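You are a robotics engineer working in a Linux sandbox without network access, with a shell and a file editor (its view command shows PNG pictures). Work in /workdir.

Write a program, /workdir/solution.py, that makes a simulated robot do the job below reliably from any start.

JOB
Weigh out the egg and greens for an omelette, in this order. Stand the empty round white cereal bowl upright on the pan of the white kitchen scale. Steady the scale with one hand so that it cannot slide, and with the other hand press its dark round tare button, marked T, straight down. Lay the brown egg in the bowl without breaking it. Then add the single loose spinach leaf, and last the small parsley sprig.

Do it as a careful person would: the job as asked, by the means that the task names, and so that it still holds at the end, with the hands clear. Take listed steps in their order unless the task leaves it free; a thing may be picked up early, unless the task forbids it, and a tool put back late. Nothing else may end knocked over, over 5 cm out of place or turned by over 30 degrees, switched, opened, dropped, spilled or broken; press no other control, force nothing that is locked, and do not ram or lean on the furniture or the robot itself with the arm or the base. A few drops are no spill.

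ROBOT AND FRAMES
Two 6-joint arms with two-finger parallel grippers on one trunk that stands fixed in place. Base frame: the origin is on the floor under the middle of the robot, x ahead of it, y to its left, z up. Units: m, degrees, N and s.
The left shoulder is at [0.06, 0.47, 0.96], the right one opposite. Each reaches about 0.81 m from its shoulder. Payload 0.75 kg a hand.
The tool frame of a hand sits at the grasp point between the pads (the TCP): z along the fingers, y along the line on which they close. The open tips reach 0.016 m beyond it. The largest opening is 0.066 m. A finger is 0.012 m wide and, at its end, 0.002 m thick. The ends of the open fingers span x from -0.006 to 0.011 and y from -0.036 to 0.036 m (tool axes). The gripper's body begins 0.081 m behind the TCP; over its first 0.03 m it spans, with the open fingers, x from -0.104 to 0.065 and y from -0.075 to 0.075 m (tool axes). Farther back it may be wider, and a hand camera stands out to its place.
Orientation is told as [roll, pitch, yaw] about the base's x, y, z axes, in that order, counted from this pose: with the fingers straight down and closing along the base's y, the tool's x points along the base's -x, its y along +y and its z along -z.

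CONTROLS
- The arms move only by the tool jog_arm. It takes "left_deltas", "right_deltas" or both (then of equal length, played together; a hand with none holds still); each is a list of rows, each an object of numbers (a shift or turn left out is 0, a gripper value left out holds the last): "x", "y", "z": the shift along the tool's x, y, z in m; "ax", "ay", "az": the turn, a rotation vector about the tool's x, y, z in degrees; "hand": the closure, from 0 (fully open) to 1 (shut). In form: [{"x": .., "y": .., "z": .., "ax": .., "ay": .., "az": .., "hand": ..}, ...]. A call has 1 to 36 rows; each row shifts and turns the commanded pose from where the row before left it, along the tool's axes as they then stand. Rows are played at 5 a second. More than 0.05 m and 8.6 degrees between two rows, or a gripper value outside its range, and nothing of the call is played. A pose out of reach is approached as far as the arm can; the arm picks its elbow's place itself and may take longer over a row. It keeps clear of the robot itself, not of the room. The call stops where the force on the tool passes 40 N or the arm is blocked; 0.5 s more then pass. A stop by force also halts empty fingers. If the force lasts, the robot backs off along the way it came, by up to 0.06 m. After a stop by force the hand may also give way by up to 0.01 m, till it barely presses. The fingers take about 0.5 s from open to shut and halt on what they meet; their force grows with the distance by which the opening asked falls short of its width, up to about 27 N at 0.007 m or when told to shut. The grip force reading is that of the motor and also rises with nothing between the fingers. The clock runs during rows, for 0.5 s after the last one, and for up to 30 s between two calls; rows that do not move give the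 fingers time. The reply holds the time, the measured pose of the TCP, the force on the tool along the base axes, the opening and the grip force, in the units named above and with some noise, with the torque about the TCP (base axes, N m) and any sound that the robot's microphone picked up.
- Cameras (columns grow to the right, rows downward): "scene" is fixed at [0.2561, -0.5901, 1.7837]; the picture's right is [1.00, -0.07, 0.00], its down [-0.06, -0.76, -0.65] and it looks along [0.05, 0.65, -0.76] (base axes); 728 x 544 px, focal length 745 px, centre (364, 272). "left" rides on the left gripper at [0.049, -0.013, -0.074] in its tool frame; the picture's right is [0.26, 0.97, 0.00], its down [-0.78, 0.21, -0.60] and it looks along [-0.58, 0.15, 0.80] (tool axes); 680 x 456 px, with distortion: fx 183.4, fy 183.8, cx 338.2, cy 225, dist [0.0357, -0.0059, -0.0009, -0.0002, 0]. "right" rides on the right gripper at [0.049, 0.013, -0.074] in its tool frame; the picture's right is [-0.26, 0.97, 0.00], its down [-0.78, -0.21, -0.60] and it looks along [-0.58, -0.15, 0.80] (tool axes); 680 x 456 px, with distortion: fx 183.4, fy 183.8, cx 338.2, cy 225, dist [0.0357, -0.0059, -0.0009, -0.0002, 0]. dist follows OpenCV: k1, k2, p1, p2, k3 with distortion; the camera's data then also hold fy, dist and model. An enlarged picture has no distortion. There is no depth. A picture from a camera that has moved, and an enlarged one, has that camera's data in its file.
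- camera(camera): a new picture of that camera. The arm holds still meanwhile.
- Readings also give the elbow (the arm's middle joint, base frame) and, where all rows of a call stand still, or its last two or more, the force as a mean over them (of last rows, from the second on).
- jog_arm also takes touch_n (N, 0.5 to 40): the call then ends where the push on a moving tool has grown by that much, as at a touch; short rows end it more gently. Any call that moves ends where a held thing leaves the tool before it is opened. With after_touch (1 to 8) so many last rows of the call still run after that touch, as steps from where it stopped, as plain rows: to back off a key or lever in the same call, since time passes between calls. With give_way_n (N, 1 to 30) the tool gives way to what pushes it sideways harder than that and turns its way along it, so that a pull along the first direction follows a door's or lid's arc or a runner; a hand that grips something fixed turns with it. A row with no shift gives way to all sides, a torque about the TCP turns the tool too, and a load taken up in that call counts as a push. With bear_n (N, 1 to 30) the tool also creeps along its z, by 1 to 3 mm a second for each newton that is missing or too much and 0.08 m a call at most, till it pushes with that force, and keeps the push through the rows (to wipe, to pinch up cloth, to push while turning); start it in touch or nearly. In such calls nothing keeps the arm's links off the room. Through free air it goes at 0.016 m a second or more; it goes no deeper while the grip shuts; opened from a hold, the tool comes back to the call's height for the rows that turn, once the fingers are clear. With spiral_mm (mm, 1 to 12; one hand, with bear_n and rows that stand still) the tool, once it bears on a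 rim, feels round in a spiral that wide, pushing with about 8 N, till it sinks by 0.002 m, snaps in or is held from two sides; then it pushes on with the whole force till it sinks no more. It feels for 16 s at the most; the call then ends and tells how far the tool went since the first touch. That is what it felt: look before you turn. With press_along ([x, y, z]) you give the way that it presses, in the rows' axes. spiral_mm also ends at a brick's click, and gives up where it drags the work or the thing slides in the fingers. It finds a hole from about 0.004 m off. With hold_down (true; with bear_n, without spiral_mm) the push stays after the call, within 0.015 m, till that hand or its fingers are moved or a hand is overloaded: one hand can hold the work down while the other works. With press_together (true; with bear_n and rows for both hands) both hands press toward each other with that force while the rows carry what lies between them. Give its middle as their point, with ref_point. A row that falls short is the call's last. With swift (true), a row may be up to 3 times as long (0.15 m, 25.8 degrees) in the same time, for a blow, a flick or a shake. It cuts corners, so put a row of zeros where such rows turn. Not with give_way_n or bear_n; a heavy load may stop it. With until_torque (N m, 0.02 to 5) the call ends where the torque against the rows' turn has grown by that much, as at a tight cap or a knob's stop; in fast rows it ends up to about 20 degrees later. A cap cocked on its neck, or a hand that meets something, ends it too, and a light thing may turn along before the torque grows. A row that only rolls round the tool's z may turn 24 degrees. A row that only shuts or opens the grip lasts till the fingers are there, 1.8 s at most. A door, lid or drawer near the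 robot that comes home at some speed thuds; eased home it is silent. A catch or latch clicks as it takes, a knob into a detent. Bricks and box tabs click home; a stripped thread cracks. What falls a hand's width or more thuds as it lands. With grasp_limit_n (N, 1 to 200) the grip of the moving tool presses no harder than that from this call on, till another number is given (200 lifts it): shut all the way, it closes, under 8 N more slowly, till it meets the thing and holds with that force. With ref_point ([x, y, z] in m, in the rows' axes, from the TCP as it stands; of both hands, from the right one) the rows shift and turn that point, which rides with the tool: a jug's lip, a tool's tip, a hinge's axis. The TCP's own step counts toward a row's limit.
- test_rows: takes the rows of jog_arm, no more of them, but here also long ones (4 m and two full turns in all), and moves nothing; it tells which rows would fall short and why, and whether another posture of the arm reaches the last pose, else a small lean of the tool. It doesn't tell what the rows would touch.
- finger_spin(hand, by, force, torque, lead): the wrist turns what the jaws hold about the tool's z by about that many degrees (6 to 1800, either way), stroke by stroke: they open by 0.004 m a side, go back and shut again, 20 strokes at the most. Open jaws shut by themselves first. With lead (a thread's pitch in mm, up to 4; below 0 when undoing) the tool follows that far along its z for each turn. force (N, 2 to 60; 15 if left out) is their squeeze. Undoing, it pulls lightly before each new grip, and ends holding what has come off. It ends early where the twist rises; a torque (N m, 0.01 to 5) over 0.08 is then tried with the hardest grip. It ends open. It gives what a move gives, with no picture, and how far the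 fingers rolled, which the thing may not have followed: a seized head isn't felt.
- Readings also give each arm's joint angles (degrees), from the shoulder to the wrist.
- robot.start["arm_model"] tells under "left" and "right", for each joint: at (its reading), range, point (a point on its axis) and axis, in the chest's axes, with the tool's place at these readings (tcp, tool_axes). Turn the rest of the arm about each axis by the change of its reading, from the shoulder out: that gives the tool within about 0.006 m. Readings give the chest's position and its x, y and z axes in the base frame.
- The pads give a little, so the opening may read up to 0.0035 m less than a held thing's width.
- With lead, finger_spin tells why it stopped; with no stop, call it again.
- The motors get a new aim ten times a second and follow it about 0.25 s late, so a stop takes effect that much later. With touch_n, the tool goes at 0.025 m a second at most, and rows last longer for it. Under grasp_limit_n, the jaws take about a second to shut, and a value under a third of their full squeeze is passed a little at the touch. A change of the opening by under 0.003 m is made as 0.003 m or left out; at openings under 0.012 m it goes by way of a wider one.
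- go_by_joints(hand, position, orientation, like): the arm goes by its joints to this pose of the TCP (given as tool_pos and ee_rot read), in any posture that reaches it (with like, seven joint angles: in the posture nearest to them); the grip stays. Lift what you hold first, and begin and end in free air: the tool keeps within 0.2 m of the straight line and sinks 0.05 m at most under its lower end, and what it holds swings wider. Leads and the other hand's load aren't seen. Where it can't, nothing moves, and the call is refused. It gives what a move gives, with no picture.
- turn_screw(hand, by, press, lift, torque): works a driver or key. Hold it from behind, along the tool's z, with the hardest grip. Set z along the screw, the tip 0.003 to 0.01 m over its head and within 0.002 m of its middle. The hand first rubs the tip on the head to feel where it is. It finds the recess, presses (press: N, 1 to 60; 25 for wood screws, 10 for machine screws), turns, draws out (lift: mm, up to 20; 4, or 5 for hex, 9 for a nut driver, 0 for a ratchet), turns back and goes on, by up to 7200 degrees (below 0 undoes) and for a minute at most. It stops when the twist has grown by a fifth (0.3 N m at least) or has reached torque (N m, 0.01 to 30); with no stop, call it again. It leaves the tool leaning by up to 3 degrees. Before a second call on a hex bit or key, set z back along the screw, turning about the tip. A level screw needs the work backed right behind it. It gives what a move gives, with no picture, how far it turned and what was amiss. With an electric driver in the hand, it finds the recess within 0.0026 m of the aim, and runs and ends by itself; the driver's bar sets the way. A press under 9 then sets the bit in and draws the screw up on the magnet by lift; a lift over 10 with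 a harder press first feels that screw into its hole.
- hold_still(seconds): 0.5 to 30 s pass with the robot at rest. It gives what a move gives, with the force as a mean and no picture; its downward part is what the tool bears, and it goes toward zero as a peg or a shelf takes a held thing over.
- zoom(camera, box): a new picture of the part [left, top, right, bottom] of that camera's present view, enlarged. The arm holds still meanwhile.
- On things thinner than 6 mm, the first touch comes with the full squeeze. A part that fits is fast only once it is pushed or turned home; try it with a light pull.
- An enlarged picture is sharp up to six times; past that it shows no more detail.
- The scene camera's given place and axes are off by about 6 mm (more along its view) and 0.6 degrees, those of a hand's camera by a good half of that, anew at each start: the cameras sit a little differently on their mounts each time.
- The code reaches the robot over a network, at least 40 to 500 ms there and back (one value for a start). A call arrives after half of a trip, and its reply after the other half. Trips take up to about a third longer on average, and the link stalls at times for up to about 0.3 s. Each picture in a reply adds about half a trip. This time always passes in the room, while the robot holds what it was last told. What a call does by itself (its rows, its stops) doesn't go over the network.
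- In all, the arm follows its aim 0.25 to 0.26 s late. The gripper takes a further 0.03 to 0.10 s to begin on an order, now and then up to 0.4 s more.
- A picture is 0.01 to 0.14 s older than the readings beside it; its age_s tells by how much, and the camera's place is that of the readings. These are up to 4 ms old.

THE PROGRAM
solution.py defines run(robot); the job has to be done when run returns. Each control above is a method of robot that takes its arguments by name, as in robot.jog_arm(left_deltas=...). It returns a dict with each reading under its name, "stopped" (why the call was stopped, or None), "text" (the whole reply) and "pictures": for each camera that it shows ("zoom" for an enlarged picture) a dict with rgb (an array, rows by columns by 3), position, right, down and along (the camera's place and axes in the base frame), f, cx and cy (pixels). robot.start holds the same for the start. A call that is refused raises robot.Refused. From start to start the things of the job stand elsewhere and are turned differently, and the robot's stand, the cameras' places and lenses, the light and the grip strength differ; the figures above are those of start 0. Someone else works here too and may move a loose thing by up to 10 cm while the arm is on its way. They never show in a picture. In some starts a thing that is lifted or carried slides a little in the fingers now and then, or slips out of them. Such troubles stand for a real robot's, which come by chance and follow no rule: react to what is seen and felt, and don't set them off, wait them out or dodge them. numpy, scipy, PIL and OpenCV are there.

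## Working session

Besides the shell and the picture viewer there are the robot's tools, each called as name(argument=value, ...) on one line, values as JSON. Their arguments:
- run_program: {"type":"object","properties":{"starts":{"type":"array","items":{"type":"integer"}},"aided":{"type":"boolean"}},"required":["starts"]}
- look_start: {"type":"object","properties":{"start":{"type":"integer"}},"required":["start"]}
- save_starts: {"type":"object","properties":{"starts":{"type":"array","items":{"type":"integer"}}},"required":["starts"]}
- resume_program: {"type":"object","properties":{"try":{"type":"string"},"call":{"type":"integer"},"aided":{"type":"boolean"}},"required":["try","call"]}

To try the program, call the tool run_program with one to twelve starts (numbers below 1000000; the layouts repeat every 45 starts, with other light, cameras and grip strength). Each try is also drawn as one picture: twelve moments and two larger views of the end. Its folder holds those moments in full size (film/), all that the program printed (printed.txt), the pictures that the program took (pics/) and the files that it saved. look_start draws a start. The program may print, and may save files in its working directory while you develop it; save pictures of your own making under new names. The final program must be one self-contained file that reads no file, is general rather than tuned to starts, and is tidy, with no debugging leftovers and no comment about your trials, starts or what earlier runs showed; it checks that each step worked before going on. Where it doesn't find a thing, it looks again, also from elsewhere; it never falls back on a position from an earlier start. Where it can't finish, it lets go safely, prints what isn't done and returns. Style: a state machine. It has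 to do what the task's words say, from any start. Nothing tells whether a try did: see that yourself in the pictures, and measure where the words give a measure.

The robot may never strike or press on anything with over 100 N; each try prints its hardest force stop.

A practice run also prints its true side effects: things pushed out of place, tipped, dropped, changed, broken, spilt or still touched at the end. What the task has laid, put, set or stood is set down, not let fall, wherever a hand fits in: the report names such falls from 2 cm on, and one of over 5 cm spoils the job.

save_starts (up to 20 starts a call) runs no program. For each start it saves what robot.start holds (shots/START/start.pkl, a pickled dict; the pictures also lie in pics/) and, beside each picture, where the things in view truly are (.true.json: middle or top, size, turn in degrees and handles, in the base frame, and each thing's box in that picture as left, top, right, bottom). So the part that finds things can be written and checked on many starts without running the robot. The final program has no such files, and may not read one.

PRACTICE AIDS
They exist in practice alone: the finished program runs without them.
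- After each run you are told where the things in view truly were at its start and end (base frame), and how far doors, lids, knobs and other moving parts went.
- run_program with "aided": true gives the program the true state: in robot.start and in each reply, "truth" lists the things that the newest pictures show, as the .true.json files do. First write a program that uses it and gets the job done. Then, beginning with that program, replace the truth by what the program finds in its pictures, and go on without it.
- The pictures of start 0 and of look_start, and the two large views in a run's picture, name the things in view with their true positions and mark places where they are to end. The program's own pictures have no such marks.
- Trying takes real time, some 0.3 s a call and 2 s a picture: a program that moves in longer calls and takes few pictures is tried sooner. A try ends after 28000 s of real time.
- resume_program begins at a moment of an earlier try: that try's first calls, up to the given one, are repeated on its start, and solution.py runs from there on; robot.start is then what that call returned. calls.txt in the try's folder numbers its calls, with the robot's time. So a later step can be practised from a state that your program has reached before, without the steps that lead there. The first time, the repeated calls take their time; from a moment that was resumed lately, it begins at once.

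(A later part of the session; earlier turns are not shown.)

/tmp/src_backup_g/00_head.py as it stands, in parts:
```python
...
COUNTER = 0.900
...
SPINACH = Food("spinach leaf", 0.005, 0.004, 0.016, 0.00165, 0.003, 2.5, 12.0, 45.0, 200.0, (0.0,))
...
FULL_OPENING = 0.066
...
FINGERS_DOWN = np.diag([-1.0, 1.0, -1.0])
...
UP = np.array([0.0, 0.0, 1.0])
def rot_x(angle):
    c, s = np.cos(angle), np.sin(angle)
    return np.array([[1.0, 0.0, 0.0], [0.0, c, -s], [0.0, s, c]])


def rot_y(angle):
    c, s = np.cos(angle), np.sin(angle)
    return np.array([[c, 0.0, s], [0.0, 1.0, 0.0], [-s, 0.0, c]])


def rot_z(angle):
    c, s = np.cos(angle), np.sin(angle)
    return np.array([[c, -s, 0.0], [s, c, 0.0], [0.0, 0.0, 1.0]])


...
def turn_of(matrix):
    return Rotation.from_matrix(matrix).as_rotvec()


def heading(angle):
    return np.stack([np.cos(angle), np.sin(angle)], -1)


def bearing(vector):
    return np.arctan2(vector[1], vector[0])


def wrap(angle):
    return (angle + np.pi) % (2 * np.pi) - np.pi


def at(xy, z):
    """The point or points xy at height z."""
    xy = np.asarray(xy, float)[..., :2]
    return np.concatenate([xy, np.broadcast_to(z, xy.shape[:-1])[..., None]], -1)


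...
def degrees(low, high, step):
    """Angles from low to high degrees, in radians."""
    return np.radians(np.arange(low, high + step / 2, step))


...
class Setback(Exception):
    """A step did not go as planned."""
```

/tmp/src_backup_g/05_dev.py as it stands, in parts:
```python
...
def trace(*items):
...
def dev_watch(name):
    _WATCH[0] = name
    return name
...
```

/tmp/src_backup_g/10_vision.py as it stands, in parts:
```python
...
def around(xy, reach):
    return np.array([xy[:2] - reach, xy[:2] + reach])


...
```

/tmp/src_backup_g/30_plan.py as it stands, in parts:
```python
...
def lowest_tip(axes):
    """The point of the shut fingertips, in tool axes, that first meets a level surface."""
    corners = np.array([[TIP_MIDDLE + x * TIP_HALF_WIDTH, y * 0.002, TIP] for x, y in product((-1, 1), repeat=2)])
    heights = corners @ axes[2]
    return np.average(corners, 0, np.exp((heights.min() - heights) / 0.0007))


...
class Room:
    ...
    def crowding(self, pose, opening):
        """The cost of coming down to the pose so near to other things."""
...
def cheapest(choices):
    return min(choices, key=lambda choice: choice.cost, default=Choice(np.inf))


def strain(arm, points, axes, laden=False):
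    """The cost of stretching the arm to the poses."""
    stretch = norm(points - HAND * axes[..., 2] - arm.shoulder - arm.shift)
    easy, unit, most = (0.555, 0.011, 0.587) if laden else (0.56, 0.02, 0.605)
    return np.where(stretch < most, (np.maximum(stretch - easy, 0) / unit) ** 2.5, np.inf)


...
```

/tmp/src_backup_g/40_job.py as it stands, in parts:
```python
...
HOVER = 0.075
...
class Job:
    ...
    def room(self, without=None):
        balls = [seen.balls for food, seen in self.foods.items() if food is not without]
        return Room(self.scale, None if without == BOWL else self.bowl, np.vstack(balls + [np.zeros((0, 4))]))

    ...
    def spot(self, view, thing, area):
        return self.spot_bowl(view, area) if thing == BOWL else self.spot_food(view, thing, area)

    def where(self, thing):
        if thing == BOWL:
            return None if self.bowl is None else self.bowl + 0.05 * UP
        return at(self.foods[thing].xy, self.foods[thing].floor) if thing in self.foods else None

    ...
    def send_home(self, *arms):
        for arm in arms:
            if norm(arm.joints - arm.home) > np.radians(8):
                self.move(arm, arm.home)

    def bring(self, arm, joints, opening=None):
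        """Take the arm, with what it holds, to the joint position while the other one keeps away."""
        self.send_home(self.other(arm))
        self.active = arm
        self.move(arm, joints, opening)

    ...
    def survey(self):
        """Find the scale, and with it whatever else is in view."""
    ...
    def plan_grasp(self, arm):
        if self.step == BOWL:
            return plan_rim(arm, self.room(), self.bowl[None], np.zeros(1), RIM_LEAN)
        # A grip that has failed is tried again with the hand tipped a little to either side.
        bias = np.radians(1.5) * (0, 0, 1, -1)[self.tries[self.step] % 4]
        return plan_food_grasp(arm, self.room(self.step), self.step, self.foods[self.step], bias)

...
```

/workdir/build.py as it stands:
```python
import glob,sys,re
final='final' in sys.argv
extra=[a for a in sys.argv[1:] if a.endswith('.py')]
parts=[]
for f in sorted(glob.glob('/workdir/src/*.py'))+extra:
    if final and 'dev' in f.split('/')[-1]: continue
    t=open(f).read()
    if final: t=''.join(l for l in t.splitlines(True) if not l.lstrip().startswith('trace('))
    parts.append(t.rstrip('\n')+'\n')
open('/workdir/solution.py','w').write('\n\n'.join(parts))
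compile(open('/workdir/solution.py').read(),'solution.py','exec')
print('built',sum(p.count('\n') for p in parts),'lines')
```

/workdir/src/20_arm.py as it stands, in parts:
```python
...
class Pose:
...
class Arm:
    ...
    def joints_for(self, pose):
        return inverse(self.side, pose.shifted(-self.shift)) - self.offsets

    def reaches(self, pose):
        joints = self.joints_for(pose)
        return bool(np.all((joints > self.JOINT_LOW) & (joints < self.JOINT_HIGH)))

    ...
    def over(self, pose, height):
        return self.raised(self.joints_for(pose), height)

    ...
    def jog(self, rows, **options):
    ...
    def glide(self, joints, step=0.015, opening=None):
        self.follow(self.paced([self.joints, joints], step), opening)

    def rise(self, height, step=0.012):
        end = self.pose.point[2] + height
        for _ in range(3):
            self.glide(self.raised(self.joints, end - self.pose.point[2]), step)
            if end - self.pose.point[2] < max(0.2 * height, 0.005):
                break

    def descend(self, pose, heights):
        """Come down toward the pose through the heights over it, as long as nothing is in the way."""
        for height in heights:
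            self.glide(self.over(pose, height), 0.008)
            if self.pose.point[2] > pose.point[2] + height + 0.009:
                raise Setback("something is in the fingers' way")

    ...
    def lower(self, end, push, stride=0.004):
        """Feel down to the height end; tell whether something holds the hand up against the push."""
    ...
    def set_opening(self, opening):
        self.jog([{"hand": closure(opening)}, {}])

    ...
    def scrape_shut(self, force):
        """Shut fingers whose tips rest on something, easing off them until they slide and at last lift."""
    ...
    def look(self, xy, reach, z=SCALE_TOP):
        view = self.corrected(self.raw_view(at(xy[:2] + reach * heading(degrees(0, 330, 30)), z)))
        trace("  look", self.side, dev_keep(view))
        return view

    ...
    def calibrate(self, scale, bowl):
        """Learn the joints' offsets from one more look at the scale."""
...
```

```bash
cd /workdir; cat dev/leafmap.py; sed -n '5,80p' dev/e13.py; for d in runs/045*; do echo $d; grep RESULT $d/log.txt | sort -k2,2g -k3,3g -k4,4g | cut -c1-200 | head -30; done | head -70
```

```text
import sys,glob,collections
T=collections.defaultdict(list)
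for run in sys.argv[1:]:
  for d in sorted(glob.glob('/workdir/runs/%s_*'%run)):
    for l in open(d+'/log.txt'):
        if not l.startswith('RESULT'): continue
        p=l.split(); key=tuple(float(x) for x in p[1:5])
        bad=False
        if 'z0' in p: bad=float(p[p.index('z0')+1])>23
        T[key].append('-' if bad else ('O' if p[5]=='OK' else 'x'))
for k in sorted(T): print('lean %5.1f tilt %4.1f off %3.0f F %.1f'%k, ''.join(T[k]), '%d/%d'%(T[k].count('O'),len(T[k])-T[k].count('-')))
    job = Job(robot); job.survey(); job.calibrate()
    food = job.step = SPINACH; dev_watch(food.name)
    job.look()
    def truth():
        r = [t for t in robot.hold_still(seconds=0.5)["truth"] if t["name"] == food.name]
        return r[0] if r else dict(centre=[0, 0, 0], tilt=-1, yaw=0)
    first = True
    for lean, tilt, off, force in EXP:
       stage = 0
       try:
        grasp = cheapest(map(job.plan_grasp, job.arms)); arm = grasp.arm
        def leaned(grasp):
            seen = job.foods[food]
            facing = seen.angle + np.pi * (heading(seen.angle) @ heading(bearing(-grasp.pose.axes[:2, 0])) < 0)
            out = heading(facing)
            s = np.sign(((seen.outline - seen.xy) @ out).max() + ((seen.outline - seen.xy) @ out).min())
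            axes = rot_z(facing) @ rot_x(np.radians(s * tilt)) @ rot_y(-np.radians(s * lean)) @ FINGERS_DOWN
            point = at(seen.xy + s * off / 1000 * out, COUNTER) - axes @ lowest_tip(axes) - 0.006 * at(axes[:, 2], 0.0)
            point[2] += 0.001 + 0.03 * abs(np.radians(tilt))
            return Pose(point, axes), out
        pose, out = leaned(grasp)
        if not (arm.reaches(pose) and np.isfinite(strain(arm, pose.point, pose.axes)) and np.isfinite(job.room(food).crowding(pose, grasp.opening))):
            trace("RESULT", lean, tilt, off, force, "SKIP", "z0 99"); continue
        job.bring(arm, arm.over(pose, HOVER), FULL_OPENING)
        place = job.where(food); job.spot(arm.look(place, 0.09, place[2]), food, around(place, 0.09))
        grasp = job.plan_grasp(arm); t0 = truth(); pose, out = leaned(grasp); seen = job.foods[food]
        if first: trace("TRUTH", t0); first = False
        arm.glide(arm.over(pose, 0.045), opening=grasp.opening)
        arm.descend(pose, (0.032, 0.021, 0.010))
        arm.lower(pose.point[2] - 0.025, 0.006); z0 = arm.pose.point[2]; err = (arm.pose.point - pose.point) * 1000
        aerr = np.degrees(turn_of(pose.axes.T @ arm.pose.axes))
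        stalk = ((seen.outline - seen.xy) @ out).max() + ((seen.outline - seen.xy) @ out).min()
        arm.scrape_shut(force)
        o = arm.opening; z1 = arm.pose.point[2]; ts = [truth()]; aerr2 = np.degrees(turn_of(pose.axes.T @ arm.pose.axes))
        try:
            arm.rise(0.02, 0.008); ts.append(truth()); stage = 1
            if ts[-1]["centre"][2] - t0["centre"][2] < 0.006: raise Setback("not lifted")
            stage = 9
        except Setback: pass
        trace("RESULT", lean, tilt, off, force, "OK  " if stage == 9 else "FAIL", stage, "along %.1f" % (err[:2] @ out), "z0 %.1f up %.1f" % (z0 * 1000 - 900, (z1 - z0) * 1000), "aerr", aerr.round(1), aerr2.round(1), "open %.1f" % (o * 1000), "tilts", [t["tilt"] for t in ts], "yaw", t0["yaw"], "facing %.0f" % np.degrees(bearing(out)), "stalk %.0f" % (stalk * 1000))
        if stage == 9: arm.lower(z0 + 0.002, 0.005)
        arm.set_opening(0.06); arm.rise(0.06)
       except Setback as e:
        trace("RESULT", lean, tilt, off, force, "FAIL", e); arm.set_opening(0.06); arm.rise(0.06)
       if stage < 9: job.look()
    job.send_home(*job.arms)
runs/045_start202
RESULT -7.5000 0 0 2.5000 FAIL 0 along 2.9 z0 15.9 up 0.5 aerr [ 0.  -0.   0.5] [-0.3 -0.2  0.4] open 39.2 tilts [10] yaw 77.0000 facing 73 stalk -5
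RESULT 0 -2.5000 -4 2.5000 OK   9 along -2.0 z0 16.0 up 1.2 aerr [-0.1  0.8  0.2] [-0.1  0.8  0.1] open 39.6 tilts [10, 7] yaw 71.0000 facing 66 stalk -6
RESULT 0 -2.5000 0 2.5000 OK   9 along -2.8 z0 16.5 up 0.6 aerr [-0.2  0.8 -0. ] [-0.   0.9 -0. ] open 39.2 tilts [8, 5] yaw 65.0000 facing 60 stalk -5
RESULT 0 -2.5000 4 2.5000 FAIL 0 along 1.3 z0 16.3 up 1.5 aerr [0.  0.6 0.1] [-0.2  0.4  0.1] open 37.4 tilts [9] yaw 69.0000 facing 66 stalk -6
RESULT 0 0 -4 2.5000 OK   9 along 3.0 z0 15.7 up 0.6 aerr [ 0.1 -0.4  0.1] [ 0.2 -0.3  0. ] open 39.2 tilts [10, 8] yaw 69.0000 facing 64 stalk -5
RESULT 0 0 0 2.5000 OK   9 along -2.0 z0 15.7 up 1.3 aerr [ 0.2  0.9 -0.1] [0.1 0.8 0.2] open 39.2 tilts [10, 7] yaw 63.0000 facing 58 stalk -6
RESULT 0 0 0 5 FAIL 0 along 2.7 z0 16.1 up 0.6 aerr [-0.3  0.4 -0. ] [-0.5  0.1  0. ] open 38.9 tilts [11] yaw 79.0000 facing 74 stalk -6
RESULT 0 0 4 2.5000 OK   9 along -0.9 z0 15.6 up 1.8 aerr [0.3 0.1 0.1] [0.2 0.  0.2] open 39.2 tilts [10, 8] yaw 64.0000 facing 60 stalk -6
RESULT 0 2.5000 -4 2.5000 FAIL 1 along -1.2 z0 17.5 up 4.9 aerr [-0.5  0.3  0.2] [-0.3 -0.1 -0.1] open 0.0 tilts [2, 10] yaw 70.0000 facing 65 stalk -5
RESULT 0 2.5000 0 2.5000 FAIL 0 along -1.1 z0 17.1 up 0.9 aerr [ 0.1 -0.   0.4] [-0.1  0.1  0.1] open 37.0 tilts [2] yaw 64.0000 facing 59 stalk -5
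RESULT 0 2.5000 4 2.5000 FAIL 0 along -3.4 z0 17.4 up 0.7 aerr [ 0.1  0.8 -0.1] [ 0.   0.6 -0.1] open 37.7 tilts [7] yaw 66.0000 facing 61 stalk -5
RESULT 7.5000 -2.5000 -4 2.5000 OK   9 along -0.0 z0 17.4 up 1.7 aerr [-0.1 -0.  -0. ] [ 0.1 -0.1 -0.6] open 39.2 tilts [9, 6] yaw 73.0000 facing 68 stalk -5
RESULT 7.5000 -2.5000 0 2.5000 OK   9 along -1.1 z0 17.2 up 2.5 aerr [-0.3  0.1 -0.1] [-0.2 -0.2  0.2] open 39.2 tilts [9, 7] yaw 70.0000 facing 67 stalk -6
RESULT 7.5000 -2.5000 4 2.5000 OK   9 along 0.0 z0 17.3 up 2.2 aerr [-0.  -0.3 -0. ] [-0.1 -0.3 -0. ] open 38.9 tilts [10, 7] yaw 71.0000 facing 67 stalk -5
RESULT 7.5000 0 -4 2.5000 OK   9 along -1.1 z0 16.6 up 0.9 aerr [-0.2  0.3 -0.1] [-0.4  0.2 -0.2] open 40.0 tilts [10, 7] yaw 72.0000 facing 67 stalk -5
RESULT 7.5000 0 0 2.5000 OK   9 along -1.6 z0 16.5 up 1.1 aerr [-0.3  0.3  0.3] [-0.3  0.3  0.2] open 39.6 tilts [9, 7] yaw 71.0000 facing 67 stalk -5
RESULT 7.5000 0 0 3.5000 FAIL 0 along 2.5 z0 16.5 up 0.9 aerr [-0.   0.5  0.1] [0.1 0.4 0.3] open 37.4 tilts [11] yaw 71.0000 facing 67 stalk -5
RESULT 7.5000 0 0 5 OK   9 along -1.0 z0 16.4 up 0.6 aerr [ 0.3 -0.   0.1] [ 0.2  0.1 -0.1] open 39.6 tilts [10, 7] yaw 72.0000 facing 67 stalk -5
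RESULT 7.5000 0 4 2.5000 FAIL 0 along 2.0 z0 16.9 up 0.5 aerr [0.  0.6 0.2] [-0.1  0.1  0. ] open 37.4 tilts [12] yaw 70.0000 facing 65 stalk -5
RESULT 7.5000 2.5000 -4 2.5000 FAIL 0 along 1.0 z0 18.0 up 0.7 aerr [-0.1  0.3  0.2] [-0.3 -0.1  0. ] open 38.1 tilts [1] yaw 72.0000 facing 66 stalk -5
RESULT 7.5000 2.5000 0 2.5000 FAIL 0 along 1.2 z0 18.1 up 0.8 aerr [-0.1  0.2  0.1] [-0.3 -0.1  0.1] open 35.2 tilts [9] yaw 71.0000 facing 64 stalk -6
RESULT 7.5000 2.5000 4 2.5000 FAIL the right arm was stopped in row 1 (right hand): the held thing left the tool
runs/045_start237
RESULT -7.5000 0 0 2.5000 OK   9 along 1.3 z0 16.7 up 1.9 aerr [-0.3  0.5  0.1] [-0.2 -0.  -0.1] open 40.0 tilts [9, 7] yaw 75.0000 facing 72 stalk -5
RESULT 0 -2.5000 -4 2.5000 FAIL the right arm was stopped in row 1 (right hand): the held thing left the tool
RESULT 0 -2.5000 -4 2.5000 OK   9 along 1.0 z0 17.4 up 3.1 aerr [-0.5  0.3 -0.1] [-0.2 -0.3 -0.2] open 40.4 tilts [9, 7] yaw 66.0000 facing 64 stalk -6
RESULT 0 -2.5000 0 2.5000 OK   9 along -1.1 z0 17.2 up 0.7 aerr [0.  0.1 0.2] [0.1 0.2 0.1] open 39.8 tilts [6, 3] yaw 59.0000 facing 57 stalk -6
RESULT 0 -2.5000 4 2.5000 OK   9 along -1.2 z0 17.2 up 2.2 aerr [-0.4  0.7 -0.2] [-0.2  0.2 -0. ] open 39.8 tilts [9, 7] yaw 65.0000 facing 63 stalk -5
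RESULT 0 0 -4 2.5000 OK   9 along 0.2 z0 16.4 up 2.1 aerr [-0.2  0.2  0.1] [-0.3  0.1 -0.2] open 39.4 tilts [10, 8] yaw 65.0000 facing 61 stalk -6
RESULT 0 0 0 2.5000 OK   9 along -1.5 z0 16.2 up 0.5 aerr [0.4 0.4 0.1] [ 0.5  0.3 -0.2] open 40.4 tilts [10, 7] yaw 55.0000 facing 52 stalk -5
RESULT 0 0 0 5 OK   9 along -0.5 z0 15.8 up 1.1 aerr [ 0.1 -0.1  0.2] [ 0.2 -0.1  0.1] open 39.4 tilts [9, 8] yaw 76.0000 facing 74 stalk -6
RESULT 0 0 4 2.5000 OK   9 along -2.5 z0 16.2 up 1.2 aerr [-0.2  0.4 -0. ] [-0.1  0.3  0.1] open 39.8 tilts [10, 7] yaw 59.0000 facing 57 stalk -6
RESULT 0 2.5000 -4 2.5000 OK   9 along -0.2 z0 17.3 up 4.5 aerr [0.1 0.1 0.3] [ 0.2 -0.6  0.2] open 39.6 tilts [4, 3] yaw 64.0000 facing 60 stalk -6
RESULT 0 2.5000 0 2.5000 FAIL 0 along 1.1 z0 17.7 up 0.8 aerr [-0.   0.1  0.4] [-0.2  0.1  0.4] open 38.0 tilts [11] yaw 56.0000 facing 53 stalk -6
RESULT 0 2.5000 4 2.5000 FAIL the right arm was stopped in row 1 (right hand): the held thing left the tool
RESULT 7.5000 -2.5000 -4 2.5000 OK   9 along -1.3 z0 18.1 up 2.5 aerr [-0.2 -0.2 -0.1] [ 0.1 -0.3  0.3] open 40.0 tilts [7, 5] yaw 75.0000 facing 73 stalk -6
RESULT 7.5000 -2.5000 0 2.5000 OK   9 along 0.5 z0 18.0 up 0.9 aerr [-0.4  0.6  0.2] [-0.4  0.3  0.4] open 39.8 tilts [10, 8] yaw 73.0000 facing 70 stalk -5
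RESULT 7.5000 -2.5000 4 2.5000 OK   9 along -1.3 z0 18.2 up 1.6 aerr [-0.2  0.8 -0.3] [-0.1  0.5 -0.5] open 39.2 tilts [9, 7] yaw 74.0000 facing 72 stalk -5
RESULT 7.5000 0 -4 2.5000 OK   9 along 1.2 z0 16.8 up 0.8 aerr [ 0.2 -0.1 -0. ] [ 0.1  0.2 -0. ] open 39.8 tilts [9, 8] yaw 74.0000 facing 71 stalk -5
RESULT 7.5000 0 0 2.5000 OK   9 along -1.6 z0 16.9 up 5.0 aerr [-0.1  0.3  0.3] [-0.  -0.5  0.3] open 39.8 tilts [9, 7] yaw 70.0000 facing 69 stalk -6
RESULT 7.5000 0 0 3.5000 OK   9 along 0.9 z0 16.9 up 0.7 aerr [-0.1  0.1  0.2] [-0.2  0.2  0.2] open 39.8 tilts [10, 8] yaw 74.0000 facing 72 stalk -5
RESULT 7.5000 0 0 5 OK   9 along 0.8 z0 17.0 up 1.0 aerr [ 0.2  0.4 -0.1] [ 0.2  0.3 -0.1] open 38.8 tilts [9, 7] yaw 75.0000 facing 72 stalk -5
RESULT 7.5000 0 4 2.5000 OK   9 along 1.4 z0 16.9 up 0.6 aerr [0.2 0.2 0.1] [ 0.1 -0.1 -0.3] open 38.8 tilts [10, 8] yaw 73.0000 facing 71 stalk -5
RESULT 7.5000 2.5000 -4 2.5000 OK   9 along 0.8 z0 18.1 up 3.4 aerr [ 0.2  0.1 -0.7] [ 0.3 -0.2 -0.9] open 39.2 tilts [9, 7] yaw 74.0000 facing 70 stalk -5
RESULT 7.5000 2.5000 0 2.5000 FAIL 0 along -0.0 z0 18.5 up 0.6 aerr [-0.2 -0.2 -0. ] [-0.1 -0.1  0.2] open 38.4 tilts [11] yaw 71.0000 facing 68 stalk -5
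RESULT 7.5000 2.5000 4 2.5000 FAIL 0 along 0.6 z0 18.5 up 0.7 aerr [-0.3  0.3  0. ] [-0.3  0.2  0.2] open 35.6 tilts [10] yaw 73.0000 facing 70 stalk -5
runs/045_start238
RESULT -7.5000 0 0 2.5000 FAIL 1 along -0.3 z0 33.1 up 3.7 aerr [ 1.7 -0.8  0.3] [ 1.2 -1.   0.2] open 0.0 tilts [10, 10] yaw -79.0000 facing 94 stalk 6
RESULT 0 -2.5000 -4 2.5000 FAIL 0 along -0.6 z0 16.8 up 1.1 aerr [-0.2 -0.  -0.1] [ 0.1  0.2 -0.2] open 38.2 tilts [11] yaw -80.0000 facing 93 stalk 6
RESULT 0 -2.5000 0 2.5000 FAIL 0 along 0.6 z0 17.3 up 1.1 aerr [ 0.1  0.1 -0.4] [ 0.2  0.  -0.4] open 38.5 tilts [5] yaw -89.0000 facing 82 stalk 5
RESULT 0 -2.5000 4 2.5000 FAIL 0 along -0.7 z0 16.6 up 0.6 aerr [-0.6  0.  -0.4] [-0.6  0.1 -0.4] open 39.0 tilts [10] yaw -85.0000 facing 88 stalk 6
RESULT 0 0 -4 2.5000 OK   9 along -1.1 z0 16.4 up 0.6 aerr [-0.4  0.4 -0.7] [-0.8  0.8 -0.7] open 39.8 tilts [10, 11] yaw -81.0000 facing 93 stalk 6
RESULT 0 0 0 2.5000 OK   9 along -1.2 z0 16.0 up 0.5 aerr [ 0.  -0.3 -0.3] [ 0.  -0.1 -0.4] open 38.5 tilts [10, 12] yaw -102.0000 facing 71 stalk 6
RESULT 0 0 0 5 FAIL 1 along 1.0 z0 33.5 up 1.5 aerr [ 1.2 -1.5  0.2] [ 1.2 -1.7  0.5] open 0.0 tilts [10, 10] yaw -79.0000 facing 94 stalk 6
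RESULT 0 0 4 2.5000 OK   9 along -2.0 z0 16.1 up 0.5 aerr [0.1 0.6 0. ] [ 0.1  0.7 -0.1] open 39.3 tilts [10, 12] yaw -87.0000 facing 86 stalk 6
RESULT 0 2.5000 -4 2.5000 FAIL 0 along -0.6 z0 17.2 up 0.9 aerr [ 0.2  0.1 -0.3] [ 0.1  0.2 -0.4] open 38.2 tilts [10] yaw -80.0000 facing 94 stalk 6
RESULT 0 2.5000 0 2.5000 OK   9 along 1.7 z0 17.4 up 0.8 aerr [ 0.2  0.3 -0. ] [ 0.   0.4 -0.1] open 39.8 tilts [9, 11] yaw -101.0000 facing 72 stalk 6
RESULT 0 2.5000 4 2.5000 FAIL 0 along -0.5 z0 17.7 up 0.6 aerr [-0.4  0.1  0. ] [-0.2  0.1 -0.1] open 39.3 tilts [4] yaw -87.0000 facing 87 stalk 6
RESULT 7.5000 -2.5000 -4 2.5000 FAIL 0 along 1.9 z0 18.9 up 1.9 aerr [ 0.3 -0.1 -0.5] [ 0.6 -0.2 -0.9] open 27.6 tilts [9] yaw -77.0000 facing 96 stalk 6
RESULT 7.5000 -2.5000 0 2.5000 FAIL 0 along -0.4 z0 18.2 up 0.8 aerr [0.  0.  0.3] [-0.2  0.4 -0.1] open 38.7 tilts [6] yaw -78.0000 facing 95 stalk 5
RESULT 7.5000 -2.5000 4 2.5000 FAIL 0 along -1.5 z0 17.8 up 1.1 aerr [-0.1  0.6  0.1] [-0.1  0.6  0.1] open 38.5 tilts [6] yaw -78.0000 facing 94 stalk 6
RESULT 7.5000 0 -4 2.5000 FAIL the right arm was stopped in row 1 (right hand): the held thing left the tool
RESULT 7.5000 0 0 2.5000 FAIL 0 along -0.9 z0 17.1 up 1.8 aerr [ 0.1  0.5 -0.3] [-0.   0.5 -0.6] open 38.7 tilts [10] yaw -78.0000 facing 95 stalk 6
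RESULT 7.5000 0 0 3.5000 FAIL 1 along 1.5 z0 34.8 up 2.0 aerr [ 1.2 -1.6 -0.4] [ 1.1 -1.6 -0.6] open 0.8 tilts [10, 10] yaw -79.0000 facing 93 stalk 6
RESULT 7.5000 0 0 5 FAIL 1 along 0.0 z0 34.6 up 0.7 aerr [ 1.2 -1.3 -0.2] [ 1.  -1.1 -0.4] open 0.0 tilts [10, 10] yaw -79.0000 facing 94 stalk 6
RESULT 7.5000 0 4 2.5000 FAIL 0 along 0.0 z0 17.2 up 1.7 aerr [-0.   0.   0.4] [0.1 0.2 0.5] open 39.0 tilts [10] yaw -80.0000 facing 93 stalk 6
RESULT 7.5000 2.5000 -4 2.5000 FAIL 1 along -0.1 z0 21.3 up 1.6 aerr [ 0.2  0.2 -0.1] [ 0.1 -0.1 -0.3] open 0.0 tilts [9, 10] yaw -77.0000 facing 96 stalk 6
RESULT 7.5000 2.5000 0 2.5000 FAIL 1 along -2.6 z0 18.8 up 0.8 aerr [-0.3  0.4 -0.2] [-0.3  0.5 -0.2] open 33.8 tilts [8, 10] yaw -77.0000 facing 97 stalk 6
RESULT 7.5000 2.5000 4 2.5000 FAIL 0 along -1.5 z0 18.8 up 0.9 aerr [ 0.  -0.1  0.2] [ 0.5 -0.2  0.4] open 38.2 tilts [11] yaw -79.0000 facing 94 stalk 6
```

```bash
cd /workdir; python3 -c "
import cv2,numpy as np
ims=[cv2.imread('runs/049_start193/v%03d.jpg'%k) for k in (24,25,38,39)]
ims=[cv2.resize(i,(640,int(640*i.shape[0]/i.shape[1]))) for i in ims]
h=max(i.shape[0] for i in ims)
ims=[cv2.copyMakeBorder(i,0,h-i.shape[0],0,0,0) for i in ims]
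cv2.imwrite('/tmp/m.png',np.vstack([np.hstack(ims[:2]),np.hstack(ims[2:])]))"
```

```text
(no output)
```

View /tmp/m.png

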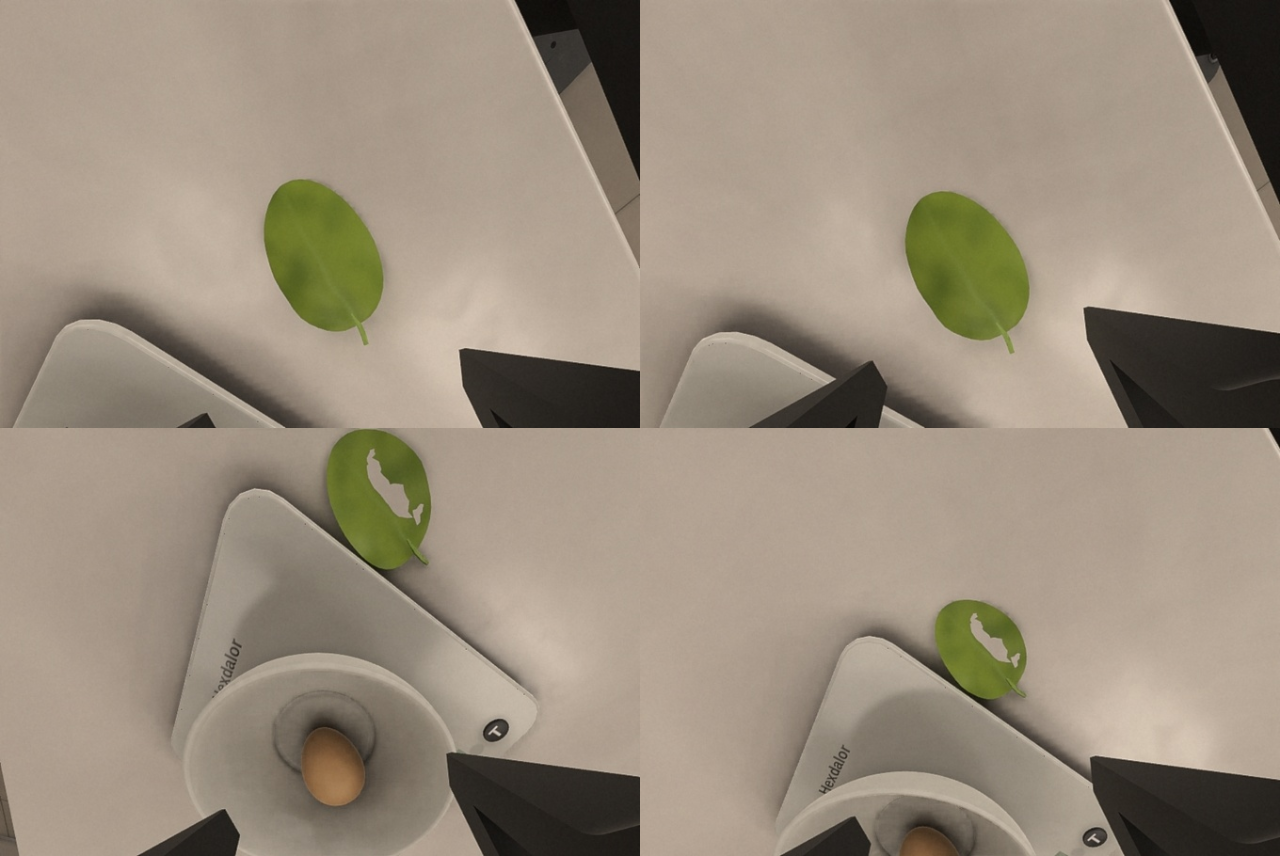

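```bash
cd /workdir
cat > dev/e14.py <<'E'
CONF = [(0, 0, 4.5), (0, -2, 4.5), (0, 2.5, 4.5), (0, 0, -3), (7.5, 0, 0)]
METH = [(2.5, 2.5, 0), (2.5, 1.0, 0), (1.2, 1.2, 0), (2.5, 2.5, 1), (2.5, 1.0, 1)]
EXP = [c + m for c in CONF for m in METH]
import random
random.shuffle(EXP)
def run(robot):
    job = Job(robot); job.survey(); job.calibrate()
    food = job.step = SPINACH; dev_watch(food.name)
    job.look()
    def truth():
        r = [t for t in robot.hold_still(seconds=0.5)["truth"] if t["name"] == food.name]
        return r[0] if r else dict(centre=[0, 0, 0], tilt=-1, yaw=0)
    home = job.foods[food]
    for lean, tilt, off, force, force2, bite in EXP:
       stage = 0; key = (lean, tilt, off, force, force2, bite)
       try:
        grasp = cheapest(map(job.plan_grasp, job.arms)); arm = grasp.arm or arm
        if not grasp: break
        def leaned(grasp):
            seen = job.foods[food]
            facing = seen.angle + np.pi * (heading(seen.angle) @ heading(bearing(-grasp.pose.axes[:2, 0])) < 0)
            out = heading(facing)
            s = np.sign(((seen.outline - seen.xy) @ out).max() + ((seen.outline - seen.xy) @ out).min())
            axes = rot_z(facing) @ rot_x(np.radians(s * tilt)) @ rot_y(-np.radians(s * lean)) @ FINGERS_DOWN
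            point = at(seen.xy + s * off / 1000 * out, COUNTER) - axes @ lowest_tip(axes) - 0.006 * at(axes[:, 2], 0.0)
            point[2] += 0.001 + 0.03 * abs(np.radians(tilt))
            return Pose(point, axes), out
        pose, out = leaned(grasp)
        if not (arm.reaches(pose) and np.isfinite(strain(arm, pose.point, pose.axes)) and np.isfinite(job.room(food).crowding(pose, grasp.opening))):
            trace("RESULT", *key, "SKIP", "z0 99"); continue
        job.bring(arm, arm.over(pose, HOVER), FULL_OPENING)
        place = job.where(food); job.spot(arm.look(place, 0.09, place[2]), food, around(place, 0.09))
        grasp = job.plan_grasp(arm); t0 = truth(); pose, out = leaned(grasp); seen = job.foods[food]
        arm.glide(arm.over(pose, 0.045), opening=grasp.opening)
        arm.descend(pose, (0.032, 0.021, 0.010))
        arm.lower(pose.point[2] - 0.025, 0.006); z0 = arm.pose.point[2]; err = (arm.pose.point - pose.point) * 1000
        aerr = np.degrees(turn_of(pose.axes.T @ arm.pose.axes))
        stalk = ((seen.outline - seen.xy) @ out).max() + ((seen.outline - seen.xy) @ out).min()
        arm.scrape_shut(force)
        o = arm.opening; z1 = arm.pose.point[2]
        if force2 != force: arm.jog([{}], grasp_limit_n=force2)
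        if bite: arm.lower(pose.point[2] - 0.025, 0.005)
        o2 = arm.opening; z2 = arm.pose.point[2]; ts = [t0]
        try:
            arm.rise(0.025, 0.008); ts.append(truth()); stage = 1
            if ts[-1]["centre"][2] - t0["centre"][2] < 0.006: raise Setback("not lifted")
            stage = 2
            top = arm.pose
            arm.glide(arm.joints_for(Pose(top.point + 0.01 * UP, top.axes @ rot_z(0.5) @ rot_y(0.25))), 0.018)
            back = Pose(at(top.point[:2] + home.xy - seen.xy, top.point[2]), rot_z(wrap(2 * (home.angle - seen.angle)) / 2) @ top.axes)
            arm.glide(arm.joints_for(back), 0.018); ts.append(truth())
            stage = 9
        except Setback: pass
        trace("RESULT", *key, "OK  " if stage == 9 else "FAIL", stage, "along %.1f" % (err[:2] @ out), "z0 %.1f up %.1f %.1f" % (z0 * 1000 - 900, (z1 - z0) * 1000, (z2 - z0) * 1000), "aerr", aerr.round(1), "open %.1f %.1f" % (o * 1000, o2 * 1000), "tilts", [t["tilt"] for t in ts], "yaw", t0["yaw"], "stalk %.0f" % (stalk * 1000))
        if stage == 9:
            arm.lower(z0 + 0.002, 0.005)
            job.foods[food] = home
        arm.set_opening(0.06); arm.rise(0.06)
       except Setback as e:
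        trace("RESULT", *key, "FAIL", e); arm.set_opening(0.06); arm.rise(0.06)
       if stage < 9: job.look()
    job.send_home(*job.arms)
E
python3 build.py dev/e14.py
cat > dev/leafmap2.py <<'E'
import sys,glob,collections
T=collections.defaultdict(list); M=collections.defaultdict(list)
for run in sys.argv[1:]:
  for d in sorted(glob.glob('/workdir/runs/%s_*'%run)):
    for l in open(d+'/log.txt'):
        if not l.startswith('RESULT'): continue
        p=l.split(); key=tuple(float(x) for x in p[1:7])
        bad='z0' in p and float(p[p.index('z0')+1])>23
        c='-' if bad else ('O' if p[7]=='OK' else ('c' if p[8]=='2' else 'x'))
        T[key].append(c); M[key[3:]].append(c)
for k in sorted(T): print('lean %5.1f tilt %4.1f off %4.1f F %.1f %.1f bite %d'%k, ''.join(T[k]), '%d/%d'%(T[k].count('O'),len(T[k])-T[k].count('-')))
for k in sorted(M): print(k, '%d/%d'%(M[k].count('O'),len(M[k])-M[k].count('-')), 'carry losses', M[k].count('c'))
E
```

```text
built 2104 lines
```

run_program(starts=[193,13,238,236,233,241], aided=true)

```text
start 193: the program ran to its end; ended at 1036 s after 970 calls; force stops 0; side effects: none; picture: runs/050_start193/film.png
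truly, at the start (base frame, m): cereal bowl middle [0.45, 0.202, 0.934], turned -7.0 degrees; kitchen scale pan top [0.471, -0.048, 0.918], turned 180.0 degrees; kitchen scale middle [0.471, -0.03, 0.909], turned 180.0 degrees; kitchen scale tare button middle [0.416, 0.056, 0.919], slid to -0.0 (shut 0.0, open 0.002); egg middle [0.299, -0.203, 0.919], turned -22.0 degrees; spinach leaf middle [0.318, -0.077, 0.904], turned -102.0 degrees; parsley sprig middle [0.296, 0.261, 0.921], turned 171.0 degrees; top right island drawer middle [0.477, 0.07, 0.779], slid to 0.0 (shut 0.0, open 0.475)
truly, at the end (base frame, m): cereal bowl middle [0.45, 0.202, 0.934], turned -7.0 degrees; kitchen scale pan top [0.471, -0.048, 0.918], turned 180.0 degrees; kitchen scale middle [0.471, -0.03, 0.909], turned 180.0 degrees; kitchen scale tare button middle [0.416, 0.056, 0.919], slid to -0.0 (shut 0.0, open 0.002); egg middle [0.299, -0.203, 0.919], turned -22.0 degrees; spinach leaf middle [0.316, -0.078, 0.904], turned -102.0 degrees; parsley sprig middle [0.296, 0.261, 0.921], turned 171.0 degrees; square dinner plate middle [0.659, 0.503, 0.914], turned -83.0 degrees
truly, parts that move: kitchen scale tare button slides from 0 (shut) to 2 (open) mm: -0 at the start, -0 to -0 on the way, -0 at the end; top right island drawer slides from 0 (shut) to 475 (open) mm: 0 at the start, 0 to 0 on the way, 0 at the end; dial turns from 0 (shut) to 355 (open) degrees: 0 at the start, 0 to 0 on the way, 0 at the end

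start 13: the program ran to its end; ended at 1051 s after 947 calls; force stops 0; side effects: none; picture: runs/050_start13/film.png
truly, at the start (base frame, m): cereal bowl middle [0.45, 0.202, 0.934], turned -7.0 degrees; kitchen scale pan top [0.471, -0.048, 0.918], turned 180.0 degrees; kitchen scale middle [0.471, -0.03, 0.909], turned 180.0 degrees; kitchen scale tare button middle [0.416, 0.056, 0.919], slid to -0.0 (shut 0.0, open 0.002); egg middle [0.299, -0.203, 0.919], turned -22.0 degrees; spinach leaf middle [0.318, -0.077, 0.904], turned -102.0 degrees; parsley sprig middle [0.296, 0.261, 0.921], turned 171.0 degrees; top right island drawer middle [0.477, 0.07, 0.779], slid to 0.0 (shut 0.0, open 0.475)
truly, at the end (base frame, m): cereal bowl middle [0.45, 0.202, 0.934], turned -7.0 degrees; kitchen scale pan top [0.471, -0.048, 0.918], turned 180.0 degrees; kitchen scale middle [0.471, -0.03, 0.909], turned 180.0 degrees; kitchen scale tare button middle [0.416, 0.056, 0.919], slid to -0.0 (shut 0.0, open 0.002); egg middle [0.299, -0.203, 0.919], turned -22.0 degrees; spinach leaf middle [0.32, -0.077, 0.904], turned -101.0 degrees; parsley sprig middle [0.296, 0.261, 0.921], turned 171.0 degrees; square dinner plate middle [0.659, 0.503, 0.914], turned -83.0 degrees
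truly, parts that move: kitchen scale tare button slides from 0 (shut) to 2 (open) mm: -0 at the start, -0 to -0 on the way, -0 at the end; top right island drawer slides from 0 (shut) to 475 (open) mm: 0 at the start, 0 to 0 on the way, 0 at the end; dial turns from 0 (shut) to 355 (open) degrees: 0 at the start, 0 to 0 on the way, 0 at the end; second right island drawer slides from 0 (shut) to 475 (open) mm: 0 at the start, 0 to 0 on the way, 0 at the end

start 238: the program ran to its end; ended at 1043 s after 934 calls; force stops 0; side effects: none; picture: runs/050_start238/film.png
truly, at the start (base frame, m): cereal bowl middle [0.45, 0.202, 0.934], turned -7.0 degrees; kitchen scale pan top [0.471, -0.048, 0.918], turned 180.0 degrees; kitchen scale middle [0.471, -0.03, 0.909], turned 180.0 degrees; kitchen scale tare button middle [0.416, 0.056, 0.919], slid to -0.0 (shut 0.0, open 0.002); egg middle [0.299, -0.203, 0.919], turned -22.0 degrees; spinach leaf middle [0.318, -0.077, 0.904], turned -102.0 degrees; parsley sprig middle [0.296, 0.261, 0.921], turned 171.0 degrees; top right island drawer middle [0.477, 0.07, 0.779], slid to 0.0 (shut 0.0, open 0.475)
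truly, at the end (base frame, m): cereal bowl middle [0.45, 0.202, 0.934], turned -7.0 degrees; kitchen scale pan top [0.471, -0.048, 0.918], turned 180.0 degrees; kitchen scale middle [0.471, -0.03, 0.909], turned 180.0 degrees; kitchen scale tare button middle [0.416, 0.056, 0.919], slid to -0.0 (shut 0.0, open 0.002); egg middle [0.299, -0.203, 0.919], turned -22.0 degrees; spinach leaf middle [0.312, -0.083, 0.904], turned -100.0 degrees; parsley sprig middle [0.296, 0.261, 0.921], turned 171.0 degrees; square dinner plate middle [0.659, 0.503, 0.914], turned -83.0 degrees
truly, parts that move: kitchen scale tare button slides from 0 (shut) to 2 (open) mm: -0 at the start, -0 to -0 on the way, -0 at the end; top right island drawer slides from 0 (shut) to 475 (open) mm: 0 at the start, 0 to 0 on the way, 0 at the end; dial turns from 0 (shut) to 355 (open) degrees: 0 at the start, 0 to 0 on the way, 0 at the end; second right island drawer slides from 0 (shut) to 475 (open) mm: 0 at the start, 0 to 0 on the way, 0 at the end

start 236: the program ran to its end; ended at 1021 s after 959 calls; force stops 0; side effects: none; picture: runs/050_start236/film.png
truly, at the start (base frame, m): cereal bowl middle [0.48, 0.2, 0.934], turned -90.0 degrees; kitchen scale pan top [0.48, -0.023, 0.918], turned 89.0 degrees; kitchen scale middle [0.498, -0.023, 0.909], turned 89.0 degrees; kitchen scale tare button middle [0.585, 0.03, 0.919], slid to -0.0 (shut 0.0, open 0.002); egg middle [0.517, -0.15, 0.919], turned -132.0 degrees; spinach leaf middle [0.319, -0.173, 0.904], turned -129.0 degrees; parsley sprig middle [0.345, 0.259, 0.921], turned 86.0 degrees
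truly, at the end (base frame, m): cereal bowl middle [0.48, 0.2, 0.934], turned -90.0 degrees; kitchen scale pan top [0.48, -0.023, 0.918], turned 89.0 degrees; kitchen scale middle [0.498, -0.023, 0.909], turned 89.0 degrees; kitchen scale tare button middle [0.585, 0.03, 0.919], slid to -0.0 (shut 0.0, open 0.002); egg middle [0.517, -0.15, 0.919], turned -132.0 degrees; spinach leaf middle [0.318, -0.174, 0.904], turned -128.0 degrees; parsley sprig middle [0.345, 0.259, 0.921], turned 86.0 degrees; china garlic spoon middle [0.635, 0.645, 0.916], turned -59.0 degrees
truly, parts that move: kitchen scale tare button slides from 0 (shut) to 2 (open) mm: -0 at the start, -0 to -0 on the way, -0 at the end; top right island drawer slides from 0 (shut) to 475 (open) mm: 0 at the start, 0 to 0 on the way, 0 at the end; dial turns from 0 (shut) to 355 (open) degrees: 0 at the start, 0 to 0 on the way, 0 at the end; second right island drawer slides from 0 (shut) to 475 (open) mm: 0 at the start, 0 to 0 on the way, 0 at the end

start 233: the program ran to its end; ended at 1076 s after 885 calls; force stops 0; side effects: none; picture: runs/050_start233/film.png
truly, at the start (base frame, m): cereal bowl middle [0.312, 0.237, 0.934], turned 106.0 degrees; kitchen scale pan top [0.468, -0.06, 0.918], turned -90.0 degrees; kitchen scale middle [0.45, -0.06, 0.909], turned -90.0 degrees; kitchen scale tare button middle [0.364, -0.115, 0.919], slid to -0.0 (shut 0.0, open 0.002); egg middle [0.55, -0.242, 0.919], turned 147.0 degrees; spinach leaf middle [0.305, -0.309, 0.904], turned -173.0 degrees; parsley sprig middle [0.276, -0.024, 0.921], turned -85.0 degrees; top right island drawer middle [0.477, -0.03, 0.779], slid to 0.0 (shut 0.0, open 0.475)
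truly, at the end (base frame, m): cereal bowl middle [0.312, 0.237, 0.934], turned 106.0 degrees; kitchen scale pan top [0.468, -0.06, 0.918], turned -90.0 degrees; kitchen scale middle [0.45, -0.06, 0.909], turned -90.0 degrees; kitchen scale tare button middle [0.364, -0.115, 0.919], slid to -0.0 (shut 0.0, open 0.002); egg middle [0.55, -0.242, 0.919], turned 147.0 degrees; spinach leaf middle [0.306, -0.311, 0.904], turned -167.0 degrees; parsley sprig middle [0.276, -0.024, 0.921], turned -85.0 degrees; china garlic spoon middle [0.585, 0.595, 0.916], turned -59.0 degrees; square dinner plate middle [0.659, 0.402, 0.914], turned -83.0 degrees; china salt spoon middle [0.636, 0.619, 0.916], turned -57.0 degrees; mushroom slice middle [0.659, 0.686, 0.955], turned -180.0 degrees
truly, parts that move: kitchen scale tare button slides from 0 (shut) to 2 (open) mm: -0 at the start, -0 to -0 on the way, -0 at the end; top right island drawer slides from 0 (shut) to 475 (open) mm: 0 at the start, 0 to 0 on the way, 0 at the end; second right island drawer slides from 0 (shut) to 475 (open) mm: 0 at the start, 0 to 0 on the way, 0 at the end

start 241: the program ran to its end; ended at 1077 s after 844 calls; force stops 0; side effects: none; picture: runs/050_start241/film.png
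truly, at the start (base frame, m): cereal bowl middle [0.478, 0.307, 0.934], turned 89.0 degrees; kitchen scale pan top [0.502, 0.057, 0.918], turned 162.0 degrees; kitchen scale middle [0.508, 0.074, 0.909], turned 162.0 degrees; kitchen scale tare button middle [0.482, 0.173, 0.919], slid to -0.0 (shut 0.0, open 0.002); egg middle [0.542, -0.167, 0.919], turned 112.0 degrees; spinach leaf middle [0.331, -0.203, 0.904], turned -81.0 degrees; parsley sprig middle [0.318, 0.173, 0.921], turned 75.0 degrees
truly, at the end (base frame, m): cereal bowl middle [0.478, 0.307, 0.934], turned 89.0 degrees; kitchen scale pan top [0.502, 0.057, 0.918], turned 162.0 degrees; kitchen scale middle [0.508, 0.074, 0.909], turned 162.0 degrees; kitchen scale tare button middle [0.482, 0.173, 0.919], slid to -0.0 (shut 0.0, open 0.002); egg middle [0.542, -0.167, 0.919], turned 112.0 degrees; spinach leaf middle [0.332, -0.208, 0.904], turned -80.0 degrees; parsley sprig middle [0.318, 0.173, 0.921], turned 75.0 degrees
truly, parts that move: kitchen scale tare button slides from 0 (shut) to 2 (open) mm: -0 at the start, -0 to -0 on the way, -0 at the end; top right island drawer slides from 0 (shut) to 475 (open) mm: 0 at the start, 0 to 0 on the way, 0 at the end; dial turns from 0 (shut) to 355 (open) degrees: 0 at the start, 0 to 0 on the way, 0 at the end; second right island drawer slides from 0 (shut) to 475 (open) mm: 0 at the start, 0 to 0 on the way, 0 at the end
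```

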